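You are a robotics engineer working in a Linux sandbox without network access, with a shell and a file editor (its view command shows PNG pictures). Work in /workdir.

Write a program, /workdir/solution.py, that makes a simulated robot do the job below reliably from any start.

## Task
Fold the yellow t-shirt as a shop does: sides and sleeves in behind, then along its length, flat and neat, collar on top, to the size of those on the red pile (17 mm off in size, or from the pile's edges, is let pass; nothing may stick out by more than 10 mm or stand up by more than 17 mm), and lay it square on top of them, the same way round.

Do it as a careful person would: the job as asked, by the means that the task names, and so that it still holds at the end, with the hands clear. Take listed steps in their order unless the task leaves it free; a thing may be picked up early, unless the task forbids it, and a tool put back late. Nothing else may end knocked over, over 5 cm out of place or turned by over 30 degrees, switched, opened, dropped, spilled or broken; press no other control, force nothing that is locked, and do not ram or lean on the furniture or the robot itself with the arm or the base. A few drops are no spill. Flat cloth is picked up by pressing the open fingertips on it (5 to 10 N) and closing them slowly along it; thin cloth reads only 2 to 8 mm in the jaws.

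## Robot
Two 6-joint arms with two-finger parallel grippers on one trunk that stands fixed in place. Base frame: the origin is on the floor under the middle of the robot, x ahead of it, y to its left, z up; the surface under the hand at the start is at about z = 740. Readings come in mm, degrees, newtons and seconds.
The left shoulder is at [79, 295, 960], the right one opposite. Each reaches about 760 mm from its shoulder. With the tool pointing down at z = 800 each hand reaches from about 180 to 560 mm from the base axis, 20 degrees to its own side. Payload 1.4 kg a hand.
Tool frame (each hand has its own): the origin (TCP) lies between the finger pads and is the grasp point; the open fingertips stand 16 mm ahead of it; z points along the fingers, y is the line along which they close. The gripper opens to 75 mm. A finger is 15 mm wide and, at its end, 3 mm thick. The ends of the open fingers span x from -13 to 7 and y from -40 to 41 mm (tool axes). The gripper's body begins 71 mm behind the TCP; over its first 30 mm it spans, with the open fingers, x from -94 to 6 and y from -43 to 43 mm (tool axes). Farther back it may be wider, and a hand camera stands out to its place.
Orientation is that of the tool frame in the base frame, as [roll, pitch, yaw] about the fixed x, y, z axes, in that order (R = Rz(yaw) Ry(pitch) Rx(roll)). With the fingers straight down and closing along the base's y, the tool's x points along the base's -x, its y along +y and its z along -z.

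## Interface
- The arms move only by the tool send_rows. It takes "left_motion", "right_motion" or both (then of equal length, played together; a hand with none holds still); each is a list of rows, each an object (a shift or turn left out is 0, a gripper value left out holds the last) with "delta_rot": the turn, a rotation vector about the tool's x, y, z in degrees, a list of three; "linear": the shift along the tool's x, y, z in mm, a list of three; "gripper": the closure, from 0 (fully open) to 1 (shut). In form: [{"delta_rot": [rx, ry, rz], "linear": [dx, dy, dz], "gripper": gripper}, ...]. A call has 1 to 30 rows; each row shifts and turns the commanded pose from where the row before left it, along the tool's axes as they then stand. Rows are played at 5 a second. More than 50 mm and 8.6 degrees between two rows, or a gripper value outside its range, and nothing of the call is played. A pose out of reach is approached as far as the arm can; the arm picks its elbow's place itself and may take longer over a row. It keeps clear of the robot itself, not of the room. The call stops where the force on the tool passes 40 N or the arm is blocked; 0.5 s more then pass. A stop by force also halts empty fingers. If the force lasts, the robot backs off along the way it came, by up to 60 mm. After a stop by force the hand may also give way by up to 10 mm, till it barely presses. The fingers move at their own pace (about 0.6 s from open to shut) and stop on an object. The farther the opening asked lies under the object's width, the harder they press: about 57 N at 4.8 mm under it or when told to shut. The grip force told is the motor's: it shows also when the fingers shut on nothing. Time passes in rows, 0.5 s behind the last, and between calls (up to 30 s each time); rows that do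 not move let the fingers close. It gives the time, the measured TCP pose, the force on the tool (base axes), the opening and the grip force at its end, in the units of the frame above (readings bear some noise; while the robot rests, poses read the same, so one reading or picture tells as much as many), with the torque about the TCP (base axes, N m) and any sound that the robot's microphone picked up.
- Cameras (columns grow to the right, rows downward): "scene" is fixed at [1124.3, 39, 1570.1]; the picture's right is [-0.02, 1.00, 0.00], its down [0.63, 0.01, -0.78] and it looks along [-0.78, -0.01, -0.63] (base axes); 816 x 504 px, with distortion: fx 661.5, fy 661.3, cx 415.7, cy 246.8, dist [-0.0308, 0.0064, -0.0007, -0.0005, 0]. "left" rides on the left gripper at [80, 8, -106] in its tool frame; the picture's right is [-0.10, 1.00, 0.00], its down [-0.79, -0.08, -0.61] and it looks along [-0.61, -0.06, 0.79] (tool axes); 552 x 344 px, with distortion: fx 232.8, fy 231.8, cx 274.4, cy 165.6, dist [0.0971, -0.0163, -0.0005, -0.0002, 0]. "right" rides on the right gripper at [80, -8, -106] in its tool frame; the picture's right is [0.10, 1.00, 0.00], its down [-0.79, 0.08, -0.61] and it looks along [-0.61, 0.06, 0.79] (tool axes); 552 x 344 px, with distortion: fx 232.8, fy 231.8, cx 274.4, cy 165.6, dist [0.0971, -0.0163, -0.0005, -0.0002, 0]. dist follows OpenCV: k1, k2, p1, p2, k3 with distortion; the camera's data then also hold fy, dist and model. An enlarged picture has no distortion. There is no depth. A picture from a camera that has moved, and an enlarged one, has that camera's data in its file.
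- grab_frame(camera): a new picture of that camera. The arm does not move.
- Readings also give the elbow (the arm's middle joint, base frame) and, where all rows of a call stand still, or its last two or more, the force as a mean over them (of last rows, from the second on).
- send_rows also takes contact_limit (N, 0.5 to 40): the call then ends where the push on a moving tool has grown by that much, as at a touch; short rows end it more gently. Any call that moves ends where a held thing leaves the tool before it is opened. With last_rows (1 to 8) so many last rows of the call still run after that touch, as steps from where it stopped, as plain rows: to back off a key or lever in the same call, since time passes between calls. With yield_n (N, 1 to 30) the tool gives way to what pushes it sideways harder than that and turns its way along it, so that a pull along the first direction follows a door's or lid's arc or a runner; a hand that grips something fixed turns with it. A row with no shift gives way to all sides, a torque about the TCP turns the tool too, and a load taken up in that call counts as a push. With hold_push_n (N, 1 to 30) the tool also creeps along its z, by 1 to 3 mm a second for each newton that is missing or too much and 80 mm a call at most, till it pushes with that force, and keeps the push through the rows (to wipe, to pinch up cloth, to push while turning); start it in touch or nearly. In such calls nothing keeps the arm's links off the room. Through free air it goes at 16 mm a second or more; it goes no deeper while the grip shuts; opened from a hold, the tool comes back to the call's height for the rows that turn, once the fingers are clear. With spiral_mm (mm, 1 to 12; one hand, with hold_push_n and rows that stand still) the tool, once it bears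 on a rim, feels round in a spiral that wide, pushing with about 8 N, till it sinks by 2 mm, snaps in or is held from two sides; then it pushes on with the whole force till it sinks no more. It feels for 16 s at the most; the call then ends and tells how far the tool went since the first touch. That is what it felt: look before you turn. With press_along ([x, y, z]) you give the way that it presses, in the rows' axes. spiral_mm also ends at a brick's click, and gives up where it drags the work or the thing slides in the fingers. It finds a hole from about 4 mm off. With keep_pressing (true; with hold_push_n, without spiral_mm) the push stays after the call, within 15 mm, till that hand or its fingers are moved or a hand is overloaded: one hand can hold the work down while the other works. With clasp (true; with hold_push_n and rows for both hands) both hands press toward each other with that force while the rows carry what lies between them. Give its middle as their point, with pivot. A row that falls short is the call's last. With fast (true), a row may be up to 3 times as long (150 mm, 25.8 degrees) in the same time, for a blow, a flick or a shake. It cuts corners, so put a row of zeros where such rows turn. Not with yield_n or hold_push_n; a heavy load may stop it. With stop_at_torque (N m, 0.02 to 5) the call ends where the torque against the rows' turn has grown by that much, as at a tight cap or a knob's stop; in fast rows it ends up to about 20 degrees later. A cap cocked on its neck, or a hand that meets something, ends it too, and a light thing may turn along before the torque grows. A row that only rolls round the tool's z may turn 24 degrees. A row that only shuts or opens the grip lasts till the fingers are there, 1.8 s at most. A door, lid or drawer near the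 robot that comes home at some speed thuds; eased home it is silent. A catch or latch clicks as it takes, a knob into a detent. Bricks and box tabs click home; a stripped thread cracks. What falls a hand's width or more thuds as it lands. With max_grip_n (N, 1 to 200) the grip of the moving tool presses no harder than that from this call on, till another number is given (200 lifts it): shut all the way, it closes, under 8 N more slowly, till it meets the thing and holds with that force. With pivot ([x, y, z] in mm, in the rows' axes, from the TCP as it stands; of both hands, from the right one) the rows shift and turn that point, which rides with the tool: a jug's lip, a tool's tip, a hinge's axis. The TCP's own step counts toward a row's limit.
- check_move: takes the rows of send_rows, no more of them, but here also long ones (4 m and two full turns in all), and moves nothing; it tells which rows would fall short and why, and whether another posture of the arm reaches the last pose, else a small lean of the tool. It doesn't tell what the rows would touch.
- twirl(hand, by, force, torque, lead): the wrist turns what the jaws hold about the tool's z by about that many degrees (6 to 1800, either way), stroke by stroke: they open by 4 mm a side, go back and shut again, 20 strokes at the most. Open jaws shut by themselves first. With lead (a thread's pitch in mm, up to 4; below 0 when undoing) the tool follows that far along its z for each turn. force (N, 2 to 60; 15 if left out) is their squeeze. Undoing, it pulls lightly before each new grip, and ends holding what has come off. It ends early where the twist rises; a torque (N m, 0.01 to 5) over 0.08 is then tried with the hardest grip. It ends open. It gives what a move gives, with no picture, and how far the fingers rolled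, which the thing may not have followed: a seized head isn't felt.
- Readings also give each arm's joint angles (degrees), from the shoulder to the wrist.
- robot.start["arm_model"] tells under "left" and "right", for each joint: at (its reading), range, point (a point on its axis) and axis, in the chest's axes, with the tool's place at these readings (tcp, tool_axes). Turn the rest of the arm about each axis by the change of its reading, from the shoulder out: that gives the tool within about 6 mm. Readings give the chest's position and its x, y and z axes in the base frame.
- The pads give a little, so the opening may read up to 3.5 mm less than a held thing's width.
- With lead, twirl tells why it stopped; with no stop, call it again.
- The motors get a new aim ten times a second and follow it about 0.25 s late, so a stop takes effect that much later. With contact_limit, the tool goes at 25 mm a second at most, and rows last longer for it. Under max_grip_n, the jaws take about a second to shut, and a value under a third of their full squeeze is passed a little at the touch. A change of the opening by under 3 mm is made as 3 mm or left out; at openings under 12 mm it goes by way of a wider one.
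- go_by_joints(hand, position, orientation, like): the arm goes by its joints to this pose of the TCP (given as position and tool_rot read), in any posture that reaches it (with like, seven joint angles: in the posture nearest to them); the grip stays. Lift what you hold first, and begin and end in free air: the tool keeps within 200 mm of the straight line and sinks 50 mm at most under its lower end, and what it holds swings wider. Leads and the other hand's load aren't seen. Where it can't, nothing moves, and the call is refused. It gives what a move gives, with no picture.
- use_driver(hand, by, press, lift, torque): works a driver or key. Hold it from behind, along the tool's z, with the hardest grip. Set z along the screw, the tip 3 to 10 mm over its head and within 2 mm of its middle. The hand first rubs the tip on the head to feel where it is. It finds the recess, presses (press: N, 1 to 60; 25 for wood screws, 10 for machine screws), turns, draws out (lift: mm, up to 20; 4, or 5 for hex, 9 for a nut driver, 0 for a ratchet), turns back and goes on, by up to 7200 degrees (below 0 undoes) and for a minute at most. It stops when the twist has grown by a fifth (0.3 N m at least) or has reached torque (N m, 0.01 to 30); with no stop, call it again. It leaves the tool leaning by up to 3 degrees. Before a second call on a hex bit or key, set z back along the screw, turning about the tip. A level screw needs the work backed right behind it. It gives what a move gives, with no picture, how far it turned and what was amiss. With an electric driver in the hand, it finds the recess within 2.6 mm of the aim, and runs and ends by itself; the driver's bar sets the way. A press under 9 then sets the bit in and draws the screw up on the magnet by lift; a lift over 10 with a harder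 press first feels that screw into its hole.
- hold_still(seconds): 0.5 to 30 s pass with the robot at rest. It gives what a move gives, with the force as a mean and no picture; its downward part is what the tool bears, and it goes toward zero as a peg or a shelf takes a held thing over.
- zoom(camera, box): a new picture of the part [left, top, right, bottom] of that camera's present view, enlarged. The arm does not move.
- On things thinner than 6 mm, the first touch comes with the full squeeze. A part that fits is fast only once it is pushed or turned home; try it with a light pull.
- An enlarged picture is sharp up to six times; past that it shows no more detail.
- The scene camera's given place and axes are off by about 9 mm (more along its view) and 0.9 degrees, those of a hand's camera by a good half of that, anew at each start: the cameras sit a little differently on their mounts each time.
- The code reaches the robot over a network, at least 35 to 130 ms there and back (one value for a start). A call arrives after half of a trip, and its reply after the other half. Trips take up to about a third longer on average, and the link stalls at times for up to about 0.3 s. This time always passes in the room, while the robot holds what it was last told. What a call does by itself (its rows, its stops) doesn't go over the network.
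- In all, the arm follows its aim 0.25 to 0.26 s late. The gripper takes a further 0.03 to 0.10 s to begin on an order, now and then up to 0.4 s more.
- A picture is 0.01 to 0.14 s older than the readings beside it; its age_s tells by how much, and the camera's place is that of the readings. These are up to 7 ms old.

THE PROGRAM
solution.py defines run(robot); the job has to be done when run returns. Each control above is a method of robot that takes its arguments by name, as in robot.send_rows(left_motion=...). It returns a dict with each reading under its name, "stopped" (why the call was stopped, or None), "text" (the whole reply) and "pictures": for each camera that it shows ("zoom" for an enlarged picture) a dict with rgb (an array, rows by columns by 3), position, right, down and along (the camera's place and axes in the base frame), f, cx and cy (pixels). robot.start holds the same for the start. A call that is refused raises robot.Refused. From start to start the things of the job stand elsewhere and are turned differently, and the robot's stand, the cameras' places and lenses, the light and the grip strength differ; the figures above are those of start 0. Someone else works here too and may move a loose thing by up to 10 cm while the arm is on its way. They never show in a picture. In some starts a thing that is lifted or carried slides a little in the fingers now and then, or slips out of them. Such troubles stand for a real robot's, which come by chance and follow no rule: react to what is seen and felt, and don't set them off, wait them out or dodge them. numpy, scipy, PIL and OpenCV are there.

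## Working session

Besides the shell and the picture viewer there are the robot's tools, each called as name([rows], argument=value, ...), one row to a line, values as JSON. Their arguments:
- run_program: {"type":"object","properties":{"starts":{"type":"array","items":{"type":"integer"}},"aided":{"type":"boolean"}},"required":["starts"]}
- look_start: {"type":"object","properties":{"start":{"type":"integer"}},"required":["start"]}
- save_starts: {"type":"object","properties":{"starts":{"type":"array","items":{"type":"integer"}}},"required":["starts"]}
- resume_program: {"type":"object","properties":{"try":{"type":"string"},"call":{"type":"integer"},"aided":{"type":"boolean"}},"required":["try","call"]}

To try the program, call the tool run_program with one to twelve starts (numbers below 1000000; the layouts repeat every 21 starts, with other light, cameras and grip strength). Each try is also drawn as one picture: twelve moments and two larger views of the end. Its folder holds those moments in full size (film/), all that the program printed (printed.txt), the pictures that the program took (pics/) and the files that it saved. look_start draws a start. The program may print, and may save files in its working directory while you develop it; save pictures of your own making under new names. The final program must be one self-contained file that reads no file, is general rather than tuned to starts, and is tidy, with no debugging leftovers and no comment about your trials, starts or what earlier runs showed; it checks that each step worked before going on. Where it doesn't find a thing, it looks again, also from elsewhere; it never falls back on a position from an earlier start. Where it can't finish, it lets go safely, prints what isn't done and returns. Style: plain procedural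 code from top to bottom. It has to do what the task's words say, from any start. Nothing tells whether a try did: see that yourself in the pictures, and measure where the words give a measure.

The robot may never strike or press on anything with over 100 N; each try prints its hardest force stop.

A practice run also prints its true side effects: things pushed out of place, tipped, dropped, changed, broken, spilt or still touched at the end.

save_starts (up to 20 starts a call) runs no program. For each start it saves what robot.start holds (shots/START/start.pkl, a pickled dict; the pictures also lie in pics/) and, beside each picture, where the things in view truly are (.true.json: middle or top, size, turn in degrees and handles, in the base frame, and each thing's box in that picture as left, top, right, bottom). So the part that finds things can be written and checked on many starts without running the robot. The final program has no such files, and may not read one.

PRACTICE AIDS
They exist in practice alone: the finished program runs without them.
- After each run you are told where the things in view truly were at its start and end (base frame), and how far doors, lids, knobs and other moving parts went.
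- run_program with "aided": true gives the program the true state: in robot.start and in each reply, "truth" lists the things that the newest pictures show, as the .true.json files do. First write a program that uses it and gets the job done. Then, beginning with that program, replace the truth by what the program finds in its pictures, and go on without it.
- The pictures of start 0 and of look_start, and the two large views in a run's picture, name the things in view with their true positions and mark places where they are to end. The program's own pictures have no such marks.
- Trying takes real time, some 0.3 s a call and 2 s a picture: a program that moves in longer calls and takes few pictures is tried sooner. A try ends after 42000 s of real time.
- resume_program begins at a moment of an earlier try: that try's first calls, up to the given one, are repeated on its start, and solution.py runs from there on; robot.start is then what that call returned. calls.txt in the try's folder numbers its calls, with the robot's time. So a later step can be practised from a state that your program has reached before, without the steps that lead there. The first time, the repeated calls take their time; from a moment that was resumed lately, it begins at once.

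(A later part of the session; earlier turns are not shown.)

```bash
cd /workdir/dev; cat parts/p3_hands.py
```

```text
# ---------------------------------------------------------------- where the hands can work

UNFIT = 100.0                                            # the strain of a posture that can't be taken
EASY = 9.0                                               # the most strain for a move that has to be exact


def off_box(points, low, high):
    """Distance from points to a box, below 0 inside."""
    outside = np.maximum(low - points, points - high)
    return length(np.maximum(outside, 0)) + np.minimum(outside.max(-1), 0)


def off_pile(bot, points):
    return off_box(from_table(bot.pile.pose, points), -bot.pile.size / 2, bot.pile.size / 2)


def off_platform(points):
    return off_box(points, PLATFORM[0, :2], PLATFORM[1, :2])


def lying_room(bot, points):
    """How far points lie inside the part of the table that is free and can be seen."""
    return np.minimum(np.minimum(table_room(bot, points) + 10, off_pile(bot, points) - 10), off_platform(points) + 20)


def pinching_room(bot, hand, points, jaws=None):
    """How far points lie inside the part of the table where a hand can pinch, with its jaws near a bearing if one is given."""
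    way = points - bot.arms[hand].root[:2]
    reach = 662 if jaws is None else 545 + 1.3 * np.minimum(np.abs(wrap(bearing(way) - jaws, 180)) + 25, 90)
    return np.min([reach - length(way), off_platform(points) - 40, table_room(bot, points) - 20, off_pile(bot, points) - 35], 0)


def laying_room(bot, hand, points):
    """How far points lie inside the part of the table where a hand can put cloth down."""
    radius = length(points - bot.arms[hand].root[:2])
    return np.min([720 - radius, off_platform(points) - 40, off_pile(bot, points) - 35], 0)


def lifting_room(bot, hand, tips):
    return np.minimum(765 - length(tips - bot.arms[hand].root), length(tips[..., :2] - bot.arms[hand].root[:2]) - 190)


def pair_room(bot, places):
    """Roughly the room between the arms with their hands at these places, by hand; below 0 where they meet or cross."""
    rooms = []
    for hand in HANDS:
        root = bot.arms[hand].root[:2]
        way, other = places[hand] - root, places[OTHER[hand]] - root
        along = np.clip((other * way).sum(-1) / length(way) ** 2, 0, 1)[..., None]
        behind = SIDE[hand] * wrap(bearing(other) - bearing(way)) > 0
        rooms.append(np.where(behind, -1, 1) * length(other - along * way))
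    return np.where(np.maximum(*rooms) > 0, np.abs(rooms).min(0), -50) - 115


def ease(*rooms):
    """One figure for several margins, each given for a few points: the less, the easier."""
    return sum((np.exp(-np.maximum(room, 0) / 25) + np.maximum(-room, 0) / 4).sum(tuple(range(1, room.ndim))) for room in rooms)


def pinching_cost(bot, hands, poses, grips, jaws):
    """How hard it is for two hands to pinch at once; the grips and the bearing of the jaws are given in the frame of each pose."""
    places = dict(zip(hands, np.moveaxis(placed(poses, grips), 1, 0)))
    return ease(pair_room(bot, places),
                *(pinching_room(bot, hand, places[hand], None if jaws is None else poses[:, 2] + jaws) for hand in hands))


def all_poses(bot):
    """Places on the table near the arms, each with every bearing."""
    poses = np.mgrid[0:860:20, -840:841:20, 0:360:7.5].reshape(3, -1).T
    return poses[(table_room(bot, poses[:, :2]) > 0) & (np.max([laying_room(bot, hand, poses[:, :2]) for hand in HANDS], 0) > -20)]


def best_few(poses, cost, count):
    """Indices of the cheapest poses that differ clearly from each other."""
    chosen = []
    for i in np.argsort(cost)[:600]:
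        if all(length(poses[i, :2] - poses[j, :2]) + 3 * abs(wrap(poses[i, 2] - poses[j, 2])) > 45 for j in chosen):
            chosen.append(i)
    return chosen[:count]


# ---------------------------------------------------------------- postures for a move

PINCH_LEANS = np.array([-35.0, -25, -15, 0, 10, 20, 28, 35, 40, 44])
# Ways to hold a hand that carries cloth: its lean away from the shoulder, its lean sideways and its roll.
STANCES = np.array(list(itertools.product(range(-30, 121, 15), range(-60, 61, 20), range(-120, 121, 15))), float)


def crowding(gap):
    return 3 * np.exp(-np.maximum(gap, 0) / 15) + (gap < 7) * (UNFIT - gap / 3)


def strain(bot, hand, q, others=None):
    """How ill postures suit an arm, by the room left to its joints and around its links."""
    arm = bot.arms[hand]
    balls = arm_balls(arm, q)
    gap = room_around(balls, np.where(off_pile(bot, balls[..., :2]) < BALL_RADII, bot.pile.top, bot.table_z))
    if others is not None:
        gap = np.minimum(gap, room_between(balls, others) - 16)
    room = joint_room(arm, q)
    return 3 * np.exp(-np.maximum(room, 0) / 7) + (room < 2) * (UNFIT - room) + crowding(gap)


def touching_postures(bot, hand, places, jaws, leans):
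    """Postures with both fingertips on a level at these places, the jaws along these bearings."""
    tips = places + 7 * np.abs(np.sin(np.radians(leans)))[..., None] * [0, 0, 1]
    q = joints_for(bot.arms[hand], tips, pointing_down(jaws + 90, leans))
    return q, 0.5 * (leans / 40) ** 2 + 0.3 * (q[..., 5] / 90) ** 2


def stance_tools(arm, tips, stances):
    lean, sideways, roll = np.moveaxis(stances, -1, 0)
    return turn(2, bearing(tips - arm.root)) @ (turn(1, 180 - lean) @ turn(0, sideways) @ turn(2, roll))


def turn_about_vertical(tools, first):
    m = tools @ first.T
    return np.degrees(np.arctan2(m[..., 1, 0] - m[..., 0, 1], m[..., 0, 0] + m[..., 1, 1]))


def plan_hand(bot, hand, tips, jaws, turns, slack, others):
    """Postures that pinch at the first of these places of the tip and go through the rest, and how far they miss what is wanted.

    The jaws should close along the bearing `jaws`, and then turn by `turns`. The two figures in `slack` tell
    by how many degrees each may be missed. Near the table the fingers should point down.
    """
    arm = bot.arms[hand]
    heights = tips[:, 2] - tips[[0, -1], 2].max()
    slacks = slack[1] * (1 + np.maximum(heights, 0) / 150)
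    miss, leans = (x.ravel() for x in np.meshgrid(np.arange(0, 360, 10.0), PINCH_LEANS))
    q, cost = touching_postures(bot, hand, tips[0], jaws + miss, leans)
    rolls = q[:, 5:] + SIDE[hand] * (turns - wrap(bearing(tips - arm.root) - bearing(tips[0] - arm.root)))
    misses = (wrap(miss, 180) / slack[0]) ** 2
    best = np.argmin(cost + misses + strain(bot, hand, q, None if others is None else others[0])
                     + (np.maximum(np.abs(rolls) - 100, 0) / slacks).max(1) ** 2)
    start, first = q[best], tip_pose(arm, q[best])[1]

    tips, others = tips[1:], None if others is None else others[1:]
    tools = stance_tools(arm, tips[:, None], STANCES)
    q = joints_for(arm, tips[:, None], tools)
    costs = (strain(bot, hand, q, None if others is None else others[:, None])
             + tools[..., 2, 2] * (0.4 + 2.5 * np.exp(-np.maximum(heights[1:, None], 0) / 60))
             + (wrap(turn_about_vertical(tools, first) - turns[1:, None]) / slacks[1:, None]) ** 2)
    kept = np.argsort(costs, 1)[:, :200]
    total, last, links = np.zeros(1), start[None], []
    for postures, cost, keep in zip(q, costs, kept):
        steps = total + (((postures[keep, None] - last) / 30) ** 2).sum(-1)
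        links.append(steps.argmin(1))
        total, last = steps.min(1) + cost[keep], postures[keep]
    chosen = [total.argmin()]
    for link in links[:0:-1]:
        chosen.insert(0, link[chosen[0]])
    stances = STANCES[kept[np.arange(len(tips)), chosen]]
    rough, smooth = (joints_for(arm, tips, stance_tools(arm, tips, s))
                     for s in (stances, ndimage.gaussian_filter1d(stances, 0.8, axis=0, mode="nearest")))
    path = np.vstack([start, np.where(strain(bot, hand, smooth, others)[:, None] < UNFIT - 3, smooth, rough)])
    twisted = wrap(turn_about_vertical(tip_pose(arm, path[-1])[1], first) - turns[-1])
    return path, misses[best] + 0.5 * (twisted / slack[1]) ** 2


def plan_move(bot, tracks, jaws, turns, slack, combs=None):
    """A move for one or two hands: each pinches at the start of its track, carries along it, opens and combs on.

    `tracks`, `jaws` and `combs` are given by hand; see plan_hand for the rest.
    """
    tracks = {hand: np.vstack([track, track[-1] + np.outer([0.5, 1], combs[hand] if combs else np.zeros(3))])
              for hand, track in tracks.items()}
    count = len(next(iter(tracks.values())))
    turns = np.r_[turns, [turns[-1]] * 2]
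    balls = {hand: None if hand in tracks else arm_balls(bot.arms[hand], np.tile(PARKED, (count, 1))) for hand in HANDS}
    paths, misses = {}, {}
    for hand in list(tracks) * len(tracks):
        paths[hand], misses[hand] = plan_hand(bot, hand, tracks[hand], jaws[hand], turns, slack, balls[OTHER[hand]])
        balls[hand] = arm_balls(bot.arms[hand], paths[hand])
    total = sum(misses[hand] + strain(bot, hand, paths[hand], balls[OTHER[hand]]).max() for hand in paths)
    return SimpleNamespace(paths=paths, strain=total, opening=36.0, speeds=220.0, follows=np.zeros((2, 2)), trim=None)


def easiest(moves):
    return min(moves, key=lambda move: move.strain)


def shifted(bot, hand, q, shift):
    tip, tool = tip_pose(bot.arms[hand], q)
    return joints_for(bot.arms[hand], tip + shift, tool)


def backed_off(bot, postures, heights):
    """For each hand's posture the postures that raise it by these heights, drawn back along its fingers as far as the arms need."""
    options, costs, balls = {}, {}, {}
    share = np.linspace(0, 1, 5)[:, None, None]
    for hand in HANDS:
        options[hand], costs[hand] = PARKED[None, None], np.zeros(1)
        if hand in postures:
            fingers = tip_pose(bot.arms[hand], postures[hand])[1][:, 2]
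            ways = (1 - share) * [0, 0, 1] + share * fingers / min(fingers[2], -0.6)
            options[hand] = shifted(bot, hand, postures[hand], np.array(heights, float)[:, None] * ways)
            costs[hand] = strain(bot, hand, options[hand]).mean(1) + share.ravel()
        balls[hand] = arm_balls(bot.arms[hand], options[hand])
    total = costs["left"][:, None] + costs["right"] + crowding(room_between(balls["left"][:, None], balls["right"]) - 16).mean(-1)
    best = dict(zip(HANDS, np.unravel_index(total.argmin(), total.shape)))
    return {hand: list(options[hand][best[hand]]) for hand in postures}


# ---------------------------------------------------------------- pinching and carrying

PINCH_FORCE = 7.0


def holding(bot, hand):
    return 0.8 < bot.reply[hand + "_gripper_width"] < 25


def come_down(bot, paths, heights, opening):
    """Bring the hands above the starts of their paths; a hand with none goes out of the way.

    Gives the postures at these heights through which they go on down, or None if they didn't get there.
    """
    ways = backed_off(bot, {hand: path[0] for hand, path in paths.items()}, (120, *heights))
    for _ in range(2):
        arrived = travel(bot, {hand: ways[hand][0] if hand in ways else PARKED for hand in HANDS}, opening)
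        regain_aim(bot)
        if arrived:
            return {hand: way[1:] for hand, way in ways.items()}


def pinch(bot, move):
    """Press the open fingertips on the cloth and close them slowly. Tells whether all hands hold cloth."""
    ways = come_down(bot, move.paths, (30, 4), move.opening)
    if not ways:
        return False
    for hand, path in move.paths.items():
        ways[hand] += [pushing(bot.arms[hand], path[0], [0, 0, -force]) for force in PINCH_FORCE + 0.15 * np.arange(-3, 4)]
    return (play(bot, ways, [None] * 4 + [*between(move.opening, 13, 3), 0], np.r_[260, [130] * 8])
            and all(holding(bot, hand) for hand in ways))


def let_go(bot, combs):
    """Open the fingers, comb on through the postures given for each hand, and lift the hands off the cloth."""
    regain_aim(bot)
    paths = {hand: [shifted(bot, hand, joints_aimed(bot, hand), [0, 0, z]) for z in (0.5, 0)] + list(comb) for hand, comb in combs.items()}
    lifts = backed_off(bot, {hand: path[-1] for hand, path in paths.items()}, (25, 75, 140))
    slow = max(len(path) for path in paths.values()) + 1
    play(bot, {hand: paths[hand] + lifts[hand] for hand in paths}, [32], np.r_[[140] * slow, 300, 450])


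def onto_marks(bot, marks):
    """The shifts that bring the hands to their marks."""
    return {hand: np.clip(mark - tip_now(bot, hand), -15, 15) for hand, mark in marks.items()}


def carry_out(bot, move):
    """Pinch, carry and let go. Tells whether the cloth stayed in the fingers all the way.

    Where a hand has pinched a little off its mark, its track ends off by the matrix `move.follows` times as much.
    Before the hands let go, `move.trim(bot, marks)`, if given, tells how they still have to shift.
    """
    dev_move(bot, move)  #DEV
    if not pinch(bot, move):
        dev_note(bot, "missed", move)  #DEV
        let_go(bot, {hand: [] for hand in move.paths})
        return False
    dev_note(bot, "got", move)  #DEV
    paths = {}
    for hand, path in move.paths.items():
        off = (tip_now(bot, hand) - tip_pose(bot.arms[hand], path[0])[0])[:2]
        paths[hand] = shifted(bot, hand, path[1:], at_height(between(off, move.follows @ off, len(path) - 1), 0))
    marks = {hand: tip_pose(bot.arms[hand], path[-3])[0] for hand, path in paths.items()}
    done = (play(bot, {hand: path[:-2] for hand, path in paths.items()}, speed=move.speeds)
            and all(holding(bot, hand) for hand in paths))
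    dev_note(bot, "laid" if done else "lost", move)  #DEV
    if not done and any(holding(bot, hand) for hand in paths):
        regain_aim(bot)
        reached = sum(length(tip_pose(bot.arms[hand], path[:-3])[0] - tip_now(bot, hand)) for hand, path in paths.items()).argmin()
        play(bot, {hand: path[reached + 1:-2] for hand, path in paths.items()})
    for _ in range(2 if done and move.trim else 0):
        shifts = move.trim(bot, marks)
        dev_say("   trim", shifts, {h: tip_now(bot, h) - m for h, m in marks.items()})  #DEV
        trimmed = {hand: shifted(bot, hand, path[-3:], shifts[hand]) for hand, path in paths.items()}
        balls = [arm_balls(bot.arms[hand], trimmed.get(hand, PARKED)) for hand in HANDS]
        if max(length(shift) for shift in shifts.values()) < 6 or room_between(*balls).min() < 12:
            break
        paths = trimmed
        if not play(bot, {hand: path[:1] for hand, path in paths.items()}, speed=110):
            break
    dev_trimmed(bot, move, marks, done)  #DEV
    let_go(bot, {hand: path[-2:] if done else [] for hand, path in paths.items()})
    return done


# ---------------------------------------------------------------- sliding the shirt to where the arms can work

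SLIDE_FORCE = 3.0


def sliding_postures(bot, hand, track, angles):
    """A few ways, each with its strain, to keep the open fingertips on cloth that moves along a track and turns by these angles."""
    leans = np.arange(-35, 51, 2.5)
    jaws = np.arange(0, 360, 15.0)[:, None, None] + angles[:, None]
    q, cost = touching_postures(bot, hand, at_height(track[:, None], bot.table_z + 4), jaws, leans)
    cost = cost + strain(bot, hand, q)
    pick = np.round(ndimage.gaussian_filter1d(cost.argmin(2).astype(float), 0.8, axis=1, mode="nearest")).astype(int)
    q, cost = np.take_along_axis(q, pick[..., None, None], 2)[:, :, 0], np.take_along_axis(cost, pick[..., None], 2)[..., 0]
    cost = cost.max(1) + UNFIT * (np.abs(np.diff(q, axis=1)).max((1, 2)) > 60)
    return [(cost[i], q[i]) for i in np.argsort(cost)[:6]]


def places_to_press(bot, shirt, poses):
    """Choices of hands and of points in the shirt's frame by which it can be drawn through these poses, each with a cost."""
    cloth = from_table(poses[0], shirt.points[::150])
    if np.ptp(cloth, axis=0).max() < 300:
        middle = to_table(poses[-1], cloth.mean(0))
        return [((hand,), from_table(poses[-1], [middle + offset * unit(bot.arms[hand].root[:2] - middle)]), offset / 20)
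                for offset in (0, 40) for hand in HANDS]
    points = np.mgrid[-450:450:25, -250:251:25].reshape(2, -1).T.astype(float)
    points = points[map_value(shirt.distance, to_table(poses[0], points)) < -48]
    left, right = (x.ravel() for x in np.indices((len(points),) * 2))
    tracks = np.moveaxis(placed(poses, points), 1, 0)
    ways = unit(from_table(poses[0], to_table(poses[1], cloth)) - cloth)
    pushed = np.maximum(((cloth - points[:, None]) * ways).sum(-1), 0) + 0.4 * length(cloth - points[:, None])
    cost = (np.minimum(pushed[left], pushed[right]) ** 2).mean(1) / 70 ** 2 + (220 / (length(points[left] - points[right]) + 1)) ** 4
    cost += 3 * (ease(pinching_room(bot, "left", tracks) - 25)[left] + ease(pinching_room(bot, "right", tracks) - 25)[right]
                 + ease(pair_room(bot, {"left": tracks[left], "right": tracks[right]}) - 15)) / len(poses)
    return [(HANDS, points[[left[i], right[i]]], (cost[i] - cost.min()) / 2) for i in np.argsort(cost)[:40:10]]


def plan_slide(bot, shirt, pose, goal, swing):
    """The move that presses on the shirt and slides it to a goal, while its middle goes straight and it turns by `swing`."""
    middle = from_table(pose, shirt.points.mean(0))
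    first, last = moved(pose, *middle), np.r_[to_table(goal, middle), pose[2] + swing]
    poses = moved(np.linspace(first, last, int(max(length(last[:2] - first[:2]) / 35, abs(swing) / 9, 2)) + 2), *-middle)
    rooms = lying_room(bot, placed(poses, from_table(pose, shirt.outline[::8]))).min(1)
    best = SimpleNamespace(strain=np.inf)
    if rooms.min() < min(rooms[0], rooms[-1], 0) - 8:
        return best
    for hands, points, extra in places_to_press(bot, shirt, poses):
        tracks = np.moveaxis(placed(poses, points), 1, 0)
        for choice in itertools.product(*(sliding_postures(bot, hand, track, poses[:, 2]) for hand, track in zip(hands, tracks))):
            paths = {hand: q for hand, (_, q) in zip(hands, choice)}
            gap = room_between(*(arm_balls(bot.arms[hand], paths.get(hand, PARKED)) for hand in HANDS)).min()
            total = extra + sum(cost for cost, _ in choice) + crowding(gap - 16)
            if total < best.strain:
                best = SimpleNamespace(strain=total, paths=paths, goal=poses[-1])
        if best.strain < 2.5:
            break
    return best


def slide(bot, move):
    dev_move(bot, move)  #DEV
    ways = come_down(bot, move.paths, (40, 12), FULL_OPENING)
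    if not ways:
        return
    for hand, q in move.paths.items():
        ahead = unit(np.gradient(tip_pose(bot.arms[hand], q)[0] * [1, 1, 0], axis=0))
        ahead[0] = 0
        ways[hand] += list(pushing(bot.arms[hand], q, SLIDE_FORCE * (0.5 * ahead[:, None] - [0, 0, 1])))
    play(bot, ways, speed=np.r_[260, 130, 130, [200] * (len(q) - 1)])
    dev_note(bot, "slid", move)  #DEV
    regain_aim(bot)
    play(bot, backed_off(bot, {hand: joints_now(bot, hand) for hand in ways}, (1, 30, 110)), speed=np.array([200, 200, 400]))


def make_way(bot, shirt, pose, cost_at, plan_at, present):
    """Slide the shirt toward a pose at which the next move is easy, and give the pose that it should then have.

    `cost_at` tells roughly how hard that move is at many poses, and `plan_at` plans it at one; `present` is its strain as things are.
    """
    middle = from_table(pose, shirt.points.mean(0))
    rim = cv2.approxPolyDP(cv2.convexHull(from_table(pose, shirt.outline).astype(np.float32)), 10, True)[:, 0]
    rim = np.vstack([rim, (rim + np.roll(rim, 1, 0)) / 2])
    middles = all_poses(bot)
    goals = moved(middles, *-middle)
    rooms = lying_room(bot, placed(goals, rim)).min(1)
    middles, goals, rooms = (x[rooms > -15] for x in (middles, goals, rooms))
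    cost = (cost_at(goals) + ease(rooms) + length(middles[:, :2] - shirt.points.mean(0)) / 250
            + np.abs(wrap(goals[:, 2] - pose[2])) / 60
            + ease(np.max([715 - length(middles[:, :2] - bot.arms[hand].root[:2]) for hand in HANDS], 0)))
    goals = goals[best_few(middles, cost, 6)]
    strains = np.array([plan_at(goal).strain for goal in goals])
    goals = goals[(strains < max(EASY - 2, strains.min() + 1)) & (strains < max(EASY - 2, present - 4))]
    for share, goal in itertools.product((1, 0.7, 0.45, 0.25), goals):
        swing = wrap(goal[2] - pose[2])
        for swing in [swing, swing - 360 * np.sign(swing)][:1 + (abs(swing) > 140)]:
            partway = np.r_[(1 - share) * to_table(pose, middle) + share * to_table(goal, middle), pose[2] + share * swing]
            move = plan_slide(bot, shirt, pose, moved(partway, *-middle), share * swing)
            if move.strain < 7:
                dev_say("make way", pose, "->", goal, "share", share)  #DEV
                slide(bot, move)
                return move.goal
    return None
```

```bash
cd /workdir/dev; cat parts/p5_fold.py parts/p6_pile.py parts/p7_run.py hooks.py dbg.py x5.py
```

```text
# ---------------------------------------------------------------- folding

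FOLDED = np.array([224.0, 186.0])
STRIP = np.array([SHIRT_LENGTH, FOLDED[1]])
SIDE_GRIPS = np.array([[-140.0, 190], [-420, 145]])       # about where a sleeve and the hem are pinched
SIDE_SLACK = np.array([48.0, 32])                        # so much of the flap goes into its bend, there
SHOULDER_GRIPS = mirrored([SHIRT_LENGTH / 2 - 32, 78])   # from the middle of the strip


def arc(start, end, level, last_height):
    """A flat arc that turns a flap over without pulling at the cloth that lies."""
    share = np.linspace(0, 1, 9)
    heights = last_height * share + (10 + 0.3 * length(end - start)) * np.sin(np.pi * share)
    return at_height(start + (end - start) * (1 - np.cos(np.pi * share[:, None])) / 2, level + heights)


def plan_pull(bot, pose, grips, ends, last_height, combs):
    """The move that pinches at two grips and turns the cloth over to these ends, all in the frame of a pose.

    Each of `combs` tells how far the opened fingers go on and up, to lay the flap's edge flat.
    """
    starts, ends = to_table(pose, grips), to_table(pose, ends)
    way = unit((ends - starts).mean(0))
    tracks = [arc(start, end, bot.table_z, last_height) for start, end in zip(starts, ends)]
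    move = easiest(plan_move(bot, dict(zip(hands, tracks)), dict.fromkeys(hands, bearing(way)), np.zeros(len(tracks[0])), (30, 25),
                             {hand: np.r_[on * way, up] for hand, (on, up) in zip(hands, combs)}) for hands in (HANDS, HANDS[::-1]))
    move.follows = np.eye(2) - 2 * np.outer(way, way)
    return move


def pull_cost(bot, poses, grips, ends):
    """Roughly how hard that move is at each of many poses."""
    way = unit(np.mean(ends - grips, 0))
    costs = []
    for hands in (HANDS, HANDS[::-1]):
        places = dict(zip(hands, np.moveaxis(placed(poses, ends + 20 * way), 1, 0)))
        costs.append(pinching_cost(bot, hands, poses, grips, bearing(way))
                     + ease(pair_room(bot, places), *(laying_room(bot, hand, places[hand]) for hand in hands)))
    return np.min(costs, 0)


def side_cost(bot, poses, side):
    ends = SIDE_GRIPS * [1, -1] + np.outer(FOLDED[1] + SIDE_SLACK - 15, [0, 1])
    return pull_cost(bot, poses, SIDE_GRIPS * [1, side], ends * [1, side])


def collar_ends(grips, strip_length):
    """Where grips at the shoulders of the strip, given from its middle, go when it is folded along its length."""
    return grips * [-1, 1] + [strip_length - 2 * (FOLDED[0] - 2), 0]


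def pack_after(strips):
    """The poses of the pack that strips with their middles at these poses give."""
    return moved(strips, SHIRT_LENGTH / 2 - 1.5 * FOLDED[0] - 5, 0, 180)


def length_cost(bot, strips):
    """Roughly how hard it is to fold strips at these poses along their length and to draw the pack onto the pile."""
    cost = pull_cost(bot, strips, SHOULDER_GRIPS, collar_ends(SHOULDER_GRIPS, SHIRT_LENGTH))
    packs = pack_after(strips)
    cost += ease(lying_room(bot, placed(packs, corners_of(FOLDED))))
    likely = (cost < 14) & (np.abs(wrap(packs[:, 2] - bot.pile.pose[2])) < 70)
    tows = np.full(len(strips), 30.0)
    tows[likely] = tow_cost(bot, packs[likely])
    return cost + tows


def strip_price(bot, poses):
    """What it adds to the work that the shirt lies at these poses when its sides are in; it can be slid, at a price."""
    return np.minimum(0.4 * length_cost(bot, moved(poses, -SHIRT_LENGTH / 2)), 2.5 + np.abs(wrap(poses[:, 2] - bot.pile.pose[2] - 180)) / 70)


def folding_cost(bot, poses):
    """How hard it is to fold a shirt that lies flat at these poses."""
    sides = [side_cost(bot, poses, side) for side in (1, -1)]
    return np.minimum(*sides) + 0.6 * np.minimum(np.maximum(*sides), 4) + strip_price(bot, poses)


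def folded_edge(shirt, pose, side):
    """The straight edge on one side of a shirt, as the pose of its point beside the collar."""
    x, y = from_table(pose, shirt.outline).T
    on_edge = (side * y > 20) & (x > 25 - SHIRT_LENGTH) & (x < -45)
    if on_edge.sum() > 40:
        slope, offset = np.polyfit(x[on_edge], y[on_edge], 1)
        dev_say("edge", side, "at collar %.0f hem %.0f" % (side * offset, side * (offset - 430 * slope)), "rough %.1f" % np.abs(y[on_edge] - slope * x[on_edge] - offset).max())  #DEV
        if np.std(y[on_edge] - slope * x[on_edge]) < 8 and abs(slope) < 0.1 and abs(side * (offset - 100 * slope) - FOLDED[1] / 2) < 25:
            return moved(pose, 0, offset, np.degrees(np.arctan(slope)))
    raise Spoilt("a side is not folded in straight")


def edge_beyond(bot, views, line, side):
    """By some views, how far an edge of the cloth that faces to one side lies beyond a line: at the hem and at the collar."""
    grid = np.moveaxis(np.mgrid[15 - SHIRT_LENGTH:-40:8, -45:75], 0, -1)
    places = at_height(to_table(line, grid * [1, side]), bot.table_z + 7).astype(np.float32)
    points = []
    for view in views:
        bare, yellow, _ = np.moveaxis(seen_at(bot, view, view.masks, places) > 127, -1, 0)
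        points.append(grid[:, :-14][yellow[:, :-14] & ~yellow[:, 1:-13] & bare[:, 6:-8] & bare[:, 14:]])
    x, y = np.vstack(points).T
    dev_edge(bot, side, x, y)  #DEV
    if len(x) < 8:
        return None
    return least_squares(lambda ends: np.r_[(np.interp(x, [-SHIRT_LENGTH, 0], ends) - y) / 5, np.diff(ends) / 15],
                         [np.median(y)] * 2, loss="cauchy").x


def onto_line(bot, marks, line, side, other_edge):
    """The shifts of the hands, still holding a side's flap, that roll its fold onto a line."""
    views = [snap(bot, hand) for hand in marks]
    beyond = edge_beyond(bot, views, line, side)
    if beyond is None:
        return {hand: mark - tip_now(bot, hand) - np.r_[12 * side * heading(line[2] + 90), 0] for hand, mark in marks.items()}
    opposite = None if other_edge is None else edge_beyond(bot, views, other_edge, -side)
    dev_say("   beyond", beyond, "opposite", opposite)  #DEV
    beyond = beyond + (0 if opposite is None else np.clip(opposite.mean(), -20, 20))
    pulls = {hand: 2 * np.interp(from_table(line, mark[:2])[0], [-SHIRT_LENGTH, 0], beyond) for hand, mark in marks.items()}
    return {hand: np.r_[-side * np.clip(pull, -20, 40) * heading(line[2] + 90), 0] for hand, pull in pulls.items()}


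def find_unfolded(bot, pose, folded_side):
    """Look at a shirt that should lie flat near a pose, but for one folded side (0 for none)."""
    shirt = find_shirt(bot, to_table(pose, SHIRT_CORNERS), 5)
    pose = flat_pose(shirt, pose, RIM_Y * folded_side < 55, 13)
    if pose is None:
        raise Spoilt("the shirt no longer lies flat")
    return shirt, pose


def find_folded(bot, pose, size, height):
    """Look at a shirt that should lie folded to about this size near a pose."""
    shirt = find_shirt(bot, to_table(pose, corners_of(size + 40)), height)
    pose, seen = measure_folded(shirt, pose[2])
    dev_folded(bot, shirt, pose, seen)  #DEV
    if np.abs(seen - size).max() > 45:
        raise Spoilt("the shirt is not folded to its size")
    return shirt, pose, seen


def try_move(bot, shirt, pose, cost_at, plan_at):
    """Do the move that `plan_at` plans, or else slide the shirt to where it is easier.

    Tells whether the move was done (None after a slide), and gives the pose at which the shirt is to be looked for.
    """
    move = plan_at(pose)
    dev_say("try at", pose, "strain %.1f" % move.strain, "rough %.1f" % cost_at(pose[None])[0])  #DEV
    if move.strain > EASY or cost_at(pose[None])[0] > EASY + 3:
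        goal = make_way(bot, shirt, pose, cost_at, plan_at, move.strain)
        if goal is not None:
            return None, goal
        if move.strain > 4 * EASY:
            raise Spoilt("the shirt is not folded: the arms can't reach round it")
    return carry_out(bot, move), pose


def fold_side(bot, shirt, pose, side, folded_side):
    """Fold one side in with its sleeve; gives the pose at which the shirt then lies."""
    misses = 0
    for _ in range(8):
        other_edge = folded_edge(shirt, pose, folded_side) if folded_side else None
        line = moved(other_edge, 0, side * FOLDED[1], side * 0.7) if folded_side else moved(pose, 0, side * FOLDED[1] / 2)
        grips = grips_near(shirt, pose, np.array([sleeve_tip(shirt, pose, side), HEM_CORNER * [1, side]]), 13 + 3 * misses)
        ends = from_table(pose, to_table(line, from_table(line, to_table(pose, grips)) * [1, -1] + np.outer(SIDE_SLACK, [0, side])))

        def cost_at(poses):
            return pull_cost(bot, poses, grips, ends) + (strip_price(bot, poses) if folded_side else 0.4 * np.minimum(side_cost(bot, poses, -side), 4))

        def plan_at(pose):
            move = plan_pull(bot, pose, grips, ends, 22, [(25, 8), (25, -3)])
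            move.kind, move.opening = "side", 26 + 5 * misses
            move.trim = lambda bot, marks: onto_line(bot, marks, line, side, other_edge)
            dev_line(line, side)  #DEV
            return move

        done, pose = try_move(bot, shirt, pose, cost_at, plan_at)
        if done:
            return pose
        misses += done is not None
        shirt, pose = find_unfolded(bot, pose, folded_side)
    raise Spoilt("a side is not folded in")


def fold_length(bot, pose):
    """Fold the collar end of the long strip, whose middle is near this pose, over its hem; gives the pose of the pack."""
    misses = 0
    for _ in range(8):
        shirt, pose, size = find_folded(bot, pose, STRIP, 7)
        grips = grips_near(shirt, pose, mirrored(size / 2 - [12, 0]), 15 + 3 * misses)

        def plan_at(pose):
            move = plan_pull(bot, pose, grips, collar_ends(grips, size[0]), 28, [(28, -6)] * 2)
            move.kind, move.opening, move.trim = "length", 32 + 4 * misses, onto_marks
            move.strain += min(tow_cost(bot, pack_after(pose[None]))[0], 30)
            return move

        done, pose = try_move(bot, shirt, pose, lambda poses: length_cost(bot, poses), plan_at)
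        if done:
            return pack_after(pose)
        misses += done is not None
    raise Spoilt("the shirt is not folded along its length")


def fold(bot, shirt, pose):
    """Fold a shirt that lies flat and face down; gives the pose of the pack, which has the collar on top."""
    first = min((1, -1), key=lambda side: side_cost(bot, pose[None], side)[0])
    pose = fold_side(bot, shirt, pose, first, 0)
    shirt, pose = find_unfolded(bot, pose, first)
    pose = fold_side(bot, shirt, pose, -first, first)
    return fold_length(bot, moved(pose, -SHIRT_LENGTH / 2))
# ---------------------------------------------------------------- onto the pile

TOW_LIFT = 90.0
# Places on the pack's rim by which it can be drawn, in halves of its size, each with a cost.
TOW_GRIPS = [([-1, 1], 0), ([-1, -1], 0), ([-1, 0], 2), ([-0.45, 1], 2.5), ([-0.45, -1], 2.5), ([0, 1], 3), ([0, -1], 3)]


def trailing(grip, skew, distance):
    """What is left of the angle between a pack that is drawn at a grip, like a trailer, and its straight way after some distance."""
    wheelbase = length(grip) + 90 ** 2 / length(grip)
    return 2 * np.degrees(np.arctan(np.tan(np.radians(wrap(skew)) / 2) * np.exp(-distance / wheelbase)))


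def tow_ways(bot, hand, poses, grip, fineness):
    """For a pack at each pose, the best bend in the way by which a hand draws it at `grip` onto the pile, and its cost."""
    last, end = bot.pile.pose[2] + bearing(grip), to_table(bot.pile.pose, grip)
    legs, steers = (x.ravel() for x in np.meshgrid(np.arange(210, 451, 40 / fineness), np.arange(-24, 25, 6 / fineness)))
    bends = end - legs[:, None] * heading(last + steers)
    common = (ease(730 - length(bends - bot.arms[hand].root[:2])) + ease(off_platform(bends) - 50) + ease(off_pile(bot, bends) + 10)
              + ease(720 - length(end - bot.arms[hand].root[:2])[None]) + legs / 500 + (steers / 15) ** 2)
    bends, legs, steers, common = (x[common <= max(8, common.min())] for x in (bends, legs, steers, common))
    starts = placed(poses, [grip])
    distance, way = length(bends - starts), bearing(bends - starts)
    skew = wrap(poses[:, 2:] + bearing(grip) - way)
    at_bend = way + trailing(grip, skew, distance)
    second_skew = wrap(at_bend - last - steers)
    error = steers + trailing(grip, second_skew, legs)
    middles = [(starts + bends) / 2 - length(grip) * heading(way + trailing(grip, skew, distance / 2)), bends - length(grip) * heading(at_bend)]
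    cost = (common + sum(ease(lying_room(bot, middle).ravel() - 90) for middle in middles).reshape(skew.shape)
            + ease(pinching_room(bot, hand, starts, poses[:, 2:] + bearing(grip)))[:, None]
            + (skew / 55) ** 4 * np.minimum(distance / 40, 1) + (second_skew / 35) ** 2 + distance / 500 + (error / (1 + 3 / fineness)) ** 2)
    return bends[cost.argmin(1)], cost.min(1)


def tow_cost(bot, poses):
    return np.min([tow_ways(bot, hand, poses, (FOLDED / 2 - 15) * place, 1)[1] + extra for hand in HANDS for place, extra in TOW_GRIPS], 0)


def plan_tow(bot, pose, hand, grip):
    """The move by which a hand draws the pack at a grip up onto the pile, its front lifted clear of the pile's edge."""
    (bend,), (cost,) = tow_ways(bot, hand, pose[None], grip, 4)
    start, first = to_table(pose, grip), pose[2] + bearing(grip)
    end = to_table(bot.pile.pose, grip - 4 * unit(grip))
    leg, total = length(end - bend), length(end - bend) + length(bend - start)
    lifts = TOW_LIFT * np.array([0.95, 0.7, 0.4, 0])
    to_go = np.r_[total, np.linspace(total - 10, 52, int(total / 45)), lifts ** 2 / (lifts + 130)]
    places = np.stack([np.interp(to_go, [0, leg, total], x) for x in zip(end, bend, start)], 1)
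    heights = np.interp(to_go, [52, 160, 300, 380], [bot.pile.top + TOW_LIFT, bot.pile.top + 63, bot.pile.top + 30, bot.table_z + 45])
    heights[:2], heights[-4:] = bot.table_z + np.array([0, 25]), bot.pile.top + 14 + 0.85 * lifts
    angles = [first]
    for step in np.diff(places, axis=0):
        skew = wrap(angles[-1] - bearing(step))
        angles.append(angles[-1] + trailing(grip, skew, length(step)) - skew)
    move = plan_move(bot, {hand: at_height(places, heights)}, {hand: first}, np.array(angles) - first, (25, 8))
    move.kind, move.strain, move.speeds, move.trim = "tow", move.strain + cost, 240, onto_marks
    move.follows = turn(2, bot.pile.pose[2] - pose[2])[:2, :2]
    move.dev = dict(grip=grip, bend=bend, cost=cost, skew=wrap(first - bearing(bend - start)), err=wrap(angles[-1] - bearing(grip) - bot.pile.pose[2]))  #DEV
    return move


def tow_onto_pile(bot, pose):
    for misses in range(4):
        shirt, pose, size = find_folded(bot, pose, FOLDED, 12)
        find_pile(bot, to_table(bot.pile.pose, corners_of(bot.pile.size + 40)))
        grips = grips_near(shirt, pose, np.array([size / 2 * place for place, _ in TOW_GRIPS]), 15 + 3 * misses)
        options = sorted((tow_ways(bot, hand, pose[None], grip, 4)[1][0] + extra, hand, i)
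                         for hand in HANDS for i, (grip, (_, extra)) in enumerate(zip(grips, TOW_GRIPS)))
< truncated lines 276-297 >
...rip[0] > 70), grip, pulls[best], np.degrees(turns[best])))
    for error, grip, pull, swing in sorted(options, key=lambda option: option[0]):
        if error < 0.8 * np.sqrt((wanted ** 2).sum(1).mean()) and off_pile(bot, to_table(pose, grip)) < -10:
            start, end = to_table(pose, [grip, grip + pull])
            share = np.array([0, 0, 0.3, 0.7, 1, 1])
            track = at_height(start + share[:, None] * (end - start), bot.pile.top + np.array([0, 16, 24, 24, 20, 14]))
            move = easiest(plan_move(bot, {hand: track}, {hand: pose[2] + bearing(grip)}, swing * share, (35, 10)) for hand in HANDS)
            move.kind, move.follows, move.speeds, move.trim = "nudge", np.eye(2), 120, onto_marks
            dev_say("nudge", grip, pull, "swing %.1f" % swing, "left %.1f" % error, "strain %.1f" % move.strain)  #DEV
            if move.strain < 2 * EASY:
                return move


def square_on_pile(bot):
    """Nudge the pack till it lies square on the pile; gives by how much its edges are still off."""
    for attempt in range(4):
        shirt, pose, size = find_folded(bot, bot.pile.pose, FOLDED, 54)
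        off = np.abs(from_table(bot.pile.pose, to_table(pose, corners_of(size))) - corners_of(size)).max()
        dev_say("ON PILE", from_table(bot.pile.pose, pose[:2]), "turn %.1f" % wrap(pose[2] - bot.pile.pose[2]), "size", size, "off %.1f" % off)  #DEV
        move = off > 8 and attempt < 3 and plan_nudge(bot, shirt, pose, size)
        if not move:
            return off
        carry_out(bot, move)
# ---------------------------------------------------------------- the job

def do_job(bot):
    survey(bot)
    find_pile(bot)
    for _ in range(3):
        try:
            tow_onto_pile(bot, fold(bot, *spread(bot)))
            square_on_pile(bot)
            return
        except Spoilt as reason:
            dev_spoilt(bot, reason)  #DEV
            failure = reason
    raise failure


def run(robot):
    bot = wake(robot)
    try:
        do_job(bot)
    except GiveUp as reason:
        print("Not done:", reason)
    travel(bot, dict.fromkeys(HANDS, PARKED), FULL_OPENING)
# ================= development hooks
import os, sys, time, pickle, traceback
sys.path.insert(0,'/workdir/dev')
from rec import Rec
np.set_printoptions(precision=1,suppress=True,linewidth=220)
try: START=int(os.getcwd().split('start')[-1].split('_')[0])
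except Exception: START=0
DEV=SimpleNamespace(last='heap',marks=[],t0=time.time(),limit=130*60,peeks=True,spoilt=0)
def dev_say(*a): print(*a,flush=True)
def _things(bot,name): return [t for t in (getattr(bot.robot,'truth',None) or []) if name in t['name']]
def slim(bot):
    return {k:v for k,v in vars(bot).items() if k in('errors','arms','scene_errors','table','table_z','pile','mounts','casts','fingertips')}|{'lenses':{h:{k:v for k,v in l.items() if k!='rgb'} for h,l in bot.lenses.items()}}
def dev_pile(bot): print('PILE',bot.pile.pose,bot.pile.size,[(t['centre'],t['yaw']) for t in _things(bot,'red')])
def dev_look(bot,shirt,height):
    bot.robot.note('look',what=DEV.last,bot=slim(bot),views=[{a:b for a,b in vars(v).items() if a not in('masks','rgb')} for v in shirt.views],outline=shirt.outline,truth=bot.robot.truth,marks=DEV.marks,height=height)
    y=_things(bot,'yellow'); print(f'LOOK #{bot.robot.n} after {DEV.last} t={(time.time()-DEV.t0)/60:.0f}min area',len(shirt.points)*4,'views',len(shirt.views),{k:y[0][k] for k in('centre','top_z')} if y else None,[t['centre'] for t in _things(bot,'red')] if height>40 else '',flush=True)
    DEV.marks=[]
    if getattr(DEV,'check',None): print('   after release',edge_beyond(bot,shirt.views[1:],*DEV.check)); DEV.check=None
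    if time.time()-DEV.t0>DEV.limit: raise GiveUp('dev time limit')
def dev_neck(bot,pose):
    y=_things(bot,'yellow'); return ('neck',from_table(pose,y[0]['neck'][:2])) if y else ''
def dev_truth_face(bot,pose):
    y=_things(bot,'yellow')
    if not y: return None
    c=from_table(pose,np.array(y[0]['own_corners'])[:,:2])[:,1]; return bool(c[3]>c[2])
def dev_face(bot,pose,picture,score):
    face=dev_truth_face(bot,pose); bot.robot.note('collar',picture=picture.astype('f2'),face=face,pose=pose,after=DEV.last,neck=dev_neck(bot,pose)); print('FACE truly','up' if face else 'down','score %.3f'%score,'WRONG' if face!=(score>0.042) else '',dev_neck(bot,pose))
def dev_edge(bot,side,x,y):
    bins=[(a,(x>=a)&(x<a+80)) for a in range(-420,-30,80)]; print('   edge pts',side,len(x),' '.join(f'{a+40}:{np.median(y[m]):.0f}({m.sum()})' for a,m in bins if m.any()))
def dev_line(line,side): DEV.line=line,side
def dev_trimmed(bot,move,marks,done):
    if done and move.trim:
        if move.kind=='side': move.trim(bot,marks); DEV.check=DEV.line
        print('   trimmed',{h:tip_now(bot,h)-m for h,m in marks.items()})
def dev_move(bot,move):
    DEV.last=getattr(move,'kind','slide'); slide=DEV.last=='slide'
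    P={h:tip_pose(bot.arms[h],p[[0,-1 if slide else -3]]) for h,p in move.paths.items()}; DEV.marks=[p for t,_ in P.values() for p in t]
    print('MOVE',DEV.last,'strain %.1f'%move.strain,'cost %.1f'%getattr(move,'cost',0),getattr(move,'lay',getattr(move,'goal','')),*[f"{h} {t[0]}->{t[1]} jaws {bearing(T[:,:,1])} lean {np.degrees(np.arccos(-T[:,2,2]))}" for h,(t,T) in P.items()],getattr(move,'dev',''),flush=True)
    bot.robot.note('move',kind=DEV.last,paths=move.paths)
def dev_note(bot,what,move):
    i={'missed':0,'got':0,'slid':-1}.get(what,-3)
    print('  ',what,*[f"{h} {tip_now(bot,h)-tip_pose(bot.arms[h],p[i])[0]} w{bot.reply[h+'_gripper_width']}" for h,p in move.paths.items()],bot.reply['stopped'] or '',flush=True)
    if what in('missed','lost'): DEV.last+=' '+what; print(bot.reply['text'][:400])
    if what in('laid','lost','missed','slid') and DEV.peeks:
        dev_peek(bot,np.mean([tip_now(bot,h) for h in move.paths],0),260,f'{DEV.last} {what}')
def dev_peek(bot,point,half,tag):
    lens=bot.robot.start['pictures']['scene']; v=SimpleNamespace(camera='scene',nudge=np.zeros(3),told=told_pose(lens)); W,H=816,504
    C,A=camera_pose(bot,v); c=pixels_of(lens,(point-C)@A); r=lens['f']*half/length(point-C)*np.array([1,H/W]); c=np.clip(c,r,[W,H]-r)
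    try: bot.robot.zoom(camera='scene',box=np.clip(np.r_[c-r,c+r],0,[W,H,W,H]).astype(int).tolist()); bot.robot.note('peek',tag=tag)
    except Exception as e: print('peek',e)
def dev_folded(bot,shirt,pose,size):
    out=off_box(from_table(pose,shirt.outline),-size/2,size/2); print('FOLDED',pose,size,'out %.1f in %.1f'%(out.max(),out.min()),dev_neck(bot,pose)); bot.robot.note('box',pose=pose,size=size)
def dev_spoilt(bot,reason):
    print('SPOILT',reason); DEV.spoilt+=1
def dev_farthest(d,face_up): return d if face_up else V.far
V=SimpleNamespace(far=[108,140][START%2])
_run=run
def run(robot):
    print(V)
    try: _run(Rec(robot))
    except Exception: traceback.print_exc(file=sys.stdout)
    print('END cpu',time.process_time(),'min',(time.time()-DEV.t0)/60); print(' '*3000)
"""Development helpers: top-down pictures and replay of logged runs."""
import sys; sys.path.insert(0,'/workdir/dev')
from lib import *
from rec import *
from sheet import sheet
np.set_printoptions(precision=1,suppress=True,linewidth=220)
def top_grid(centre,size,res):
    g=np.mgrid[size/2:-size/2:-res,size/2:-size/2:-res]
    return np.moveaxis(g,0,-1)+centre
def top_px(p,centre,size,res): return np.round(((size/2-(np.asarray(p)[...,:2]-centre))/res)[...,::-1]).astype(np.int32)
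def top_view(bot,views,centre,size=800,res=1.5,z=None):
    P=at_height(top_grid(centre,size,res),z or bot.table_z+4).astype('f4'); acc=0; W=1e-12
    for v in views:
        C,A=camera_pose(bot,v); d=P-C
        ok=np.ones(v.rgb.shape[:2],'u1')
        if v.camera in HANDS and 'dist' in v.lens: ok[gripper_mask(v.camera)]=0
        ok=np.pad(ok[1:-1,1:-1],1); known=cv2.morphologyEx(v.masks.max(2),cv2.MORPH_CLOSE,disk(4))>0
        w=np.minimum(cv2.distanceTransform(ok*known,cv2.DIST_L2,3)/10,1)**3+1e-6*ok
        w=seen_at(bot,v,w.astype('f4'),P)*(-d[...,2]/length(d))**16
        im=v.rgb.astype('f4')*np.exp([bot.casts[v.camera][0],0,bot.casts[v.camera][1]]).astype('f4')
        g=v.masks[...,0]>0
        if g.sum()>500: im*=160/np.median(im[...,1][g])
        acc=acc+seen_at(bot,v,im,P)*w[...,None]; W=W+w
    return np.clip(acc/W[...,None],0,255).astype('u1')
def things(robot,name): return [t for t in robot.truth if name in t['name']]
class Replay:
    """Answers calls from a log, in order."""
    Refused=RuntimeError
    def __init__(s,run):
        s.L=[e for e in load('/workdir/runs/'+run) if not e[1].startswith('note')]; s.i=0; s.start=s._get()
    def _get(s):
        d=dict(s.L[s.i][3]); s.i+=1; d['pictures']={c:dec(p) for c,p in d['pictures'].items()}
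        if d.get('truth'): s.truth=d['truth']
        return d
    def note(s,*a,**k): pass
    def __getattr__(s,name):
        def call(**k):
            assert s.L[s.i][1]==name,(s.i,s.L[s.i][1],name)
            return s._get()
        return call
def slim(bot):
    return {k:v for k,v in vars(bot).items() if k in('errors','arms','scene_errors','table','table_z','pile','mounts','casts','fingertips')}|{'lenses':{h:{k:v for k,v in l.items() if k!='rgb'} for h,l in bot.lenses.items()}}
def pack(views): return [{k:(cv2.imencode('.png',x,[cv2.IMWRITE_PNG_COMPRESSION,1])[1] if k=='rgb' else x) for k,x in vars(v).items() if k!='masks'} for v in views]
def unpack(k):
    bot=SimpleNamespace(**k['bot']); views=[]
    for d in k['views']:
        v=SimpleNamespace(**d); v.rgb=cv2.imdecode(v.rgb,1); v.masks=colour_masks(v.rgb,bot.casts[v.camera]); views.append(v)
    return bot,views
def notes(run,name): return [(e[0],e[2]) for e in load('/workdir/runs/'+run) if e[1]=='note:'+name]
def start_no():
    import os; return int(os.getcwd().split('start')[-1].split('_')[0])
def keep(robot,bot,name,shirt,**k):
    robot.note('look',what=name,bot=slim(bot),views=[{a:b for a,b in vars(v).items() if a not in('masks','rgb')} for v in shirt.views],outline=shirt.outline,truth=robot.truth,**k)
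    y=things(robot,'yellow')
    print('LOOK',name,'area',len(shirt.points)*4,y[0] if y else None,flush=True)
def looks(run):
    """(name,bot,views,note) for each kept look; pictures are matched by camera place."""
    L=load('/workdir/runs/'+run); pics={}; out=[]
    for n,name,k,d in L:
        for c,p in d.get('pictures',{}).items(): pics[c,tuple(np.array(p['position'],float))]=p
        if name=='note:look':
            bot=SimpleNamespace(**k['bot']); views=[]
            for x in k['views']:
                v=SimpleNamespace(**x); v.rgb=dec(pics.get((v.camera,tuple(v.told[0]))))['rgb']; v.masks=colour_masks(v.rgb,bot.casts[v.camera]); views.append(v)
            out.append((k['what'],bot,views,dict(k,n=n)))
    return out
def resumed(robot,run,what):
    """The bot as it was kept in an earlier run, with a known aim."""
    k=[e[2] for e in load('/workdir/runs/'+run) if e[1]=='note:look' and (e[2]['what']==what or e[0]==what)][-1]
    bot=SimpleNamespace(**k['bot'],robot=robot,reply=robot.start,views=[None]*50,aim_lost=set(HANDS),lookouts={h:lookouts(h) for h in HANDS})
    if 'left_position' not in bot.reply: bot.reply=robot.hold_still(seconds=0.5)
    bot.aim={h:read_joints(bot.reply,h) for h in HANDS}; regain_aim(bot)
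    return bot,k
def variant():
    import os
    for i in range(100):
        try: os.mkdir(f'/tmp/variant/{i}'); return i
        except FileExistsError: pass
def guarded(f):
    def run(robot):
        import traceback
        try: f(Rec(robot))
        except Exception: traceback.print_exc(file=sys.stdout)
        print('cpu',time.process_time(),time.strftime('%H:%M:%S')); print(' '*3000)
    return run
def close_up(bot,hand,tag=''):
    bot.robot.grab_frame(camera=hand)
def peek(bot,point,half=110,camera='scene',tag=''):
    """A zoomed picture round a point."""
    v=SimpleNamespace(camera=camera,nudge=np.zeros(3))
    if camera=='scene':
        if not hasattr(bot,'scene_pic'): bot.scene_pic=bot.robot.grab_frame(camera='scene')['pictures']['scene']
        v.told=told_pose(bot.scene_pic); lens=bot.scene_pic; W,H=816,504
    else:
        v.q=read_joints(bot.reply,camera); v.torques=weight_torques(AS_TOLD[camera],v.q); lens=bot.lenses[camera]; W,H=552,344
    C,A=camera_pose(bot,v); p=np.r_[point[:2],point[2] if len(point)>2 else bot.table_z+15]
    c=pixels_of(lens,(p-C)@A); r=lens['f']*half/length(p-C)*np.array([1,H/W]); c=np.clip(c,r,[W,H]-r)
    try: bot.robot.zoom(camera=camera,box=np.clip(np.r_[c-r,c+r],0,[W,H,W,H]).astype(int).tolist()); bot.robot.note('peek',tag=tag)
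    except Exception as e: print('peek',e)
def look(bot,name,near,height=3,**k):
    s=find_shirt(bot,near,height); keep(bot.robot,bot,name,s,**k); return s
import os; os.environ["OPENBLAS_NUM_THREADS"]="1"
import sys; sys.path.insert(0,'/workdir/dev')
from ex import *
@guarded
def run(robot):
    bot,k=resumed(robot,'010_start12',190); pile=bot.pile
    shirt=look(bot,'before',k['outline']); pose=np.array([509.3,-182.3,263.7])
    edge=straight_edge(shirt,pose,1); line=np.r_[to_table(edge,[0,-194]),edge[2]]
    grips=[edge_grip(shirt,to_table(pose,[-135,-230]),14),corner_grip(shirt,to_table(pose,[-430,-155]),14)]
    ends=[to_table(line,from_table(line,g[0])*[1,-1]+[0,-6]) for g in grips]
    fold_over(bot,pull(bot,grips,ends,24,0,1),26,35,16,'side')
    shirt=look(bot,'side',shirt.outline,7,marks=[g[0] for g in grips]+ends)
    strip,size=measure_folded(shirt,np.r_[to_table(pose,[-215,0]),pose[2]]); print('STRIP',strip,size); peek(bot,strip[:2],260,tag='strip')
    goal=np.array([440.,-20,220])
    slide(bot,plan_slide(bot,strip,goal,[[135,0],[-135,0]],bot.table_z+4,90))
    shirt=look(bot,'slid',box_of(goal,size),7,lines=[box_of(goal,size)])
    strip,size=measure_folded(shirt,goal); print('STRIP',strip,size)
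    top=np.r_[to_table(strip,[size[0]/2,0]),strip[2]]; F=FOLDED[0]+5
    for attempt in range(3):
        grips=[(corner_grip(shirt,to_table(top,[-20,y]),16+4*attempt,25)[0],top[2]+90) for y in (size[1]/2,-size[1]/2)]
        ends=[to_table(top,from_table(top,g[0])*[-1,1]+[-2*F+30,0]) for g in grips]
        if fold_over(bot,pull(bot,grips,ends,28,0,1),32+8*attempt,25,22,'length'): break
        shirt=look(bot,'again',shirt.outline,7)
    guess=np.r_[to_table(top,[-333,0]),top[2]+180]
    shirt=look(bot,'length',box_of(guess,FOLDED),12,marks=[g[0] for g in grips]+ends,lines=[box_of(guess,FOLDED)])
    pack,size=measure_folded(shirt,guess); print('PACK',pack,size)
    box=box_of(pile.pose,pile.size); goal=pile.pose
    for lift in (90,160,290):
        if lift==90: drag(bot,plan_drag(bot,shirt,pack,size,goal,lift),'drag')
        else: relay(bot,shirt,pack,size,goal,lift,f'lift{lift}')
        shirt=look(bot,f'lift {lift}',box,54,lines=[box]); peek(bot,np.r_[goal[:2],pile.top+10],190,tag=f'{lift} end')
        print('RED',things(robot,'red')); pack,size=measure_folded(shirt,goal); print('PLACED',from_table(goal,pack[:2]),pack[2]-goal[2],size)
```

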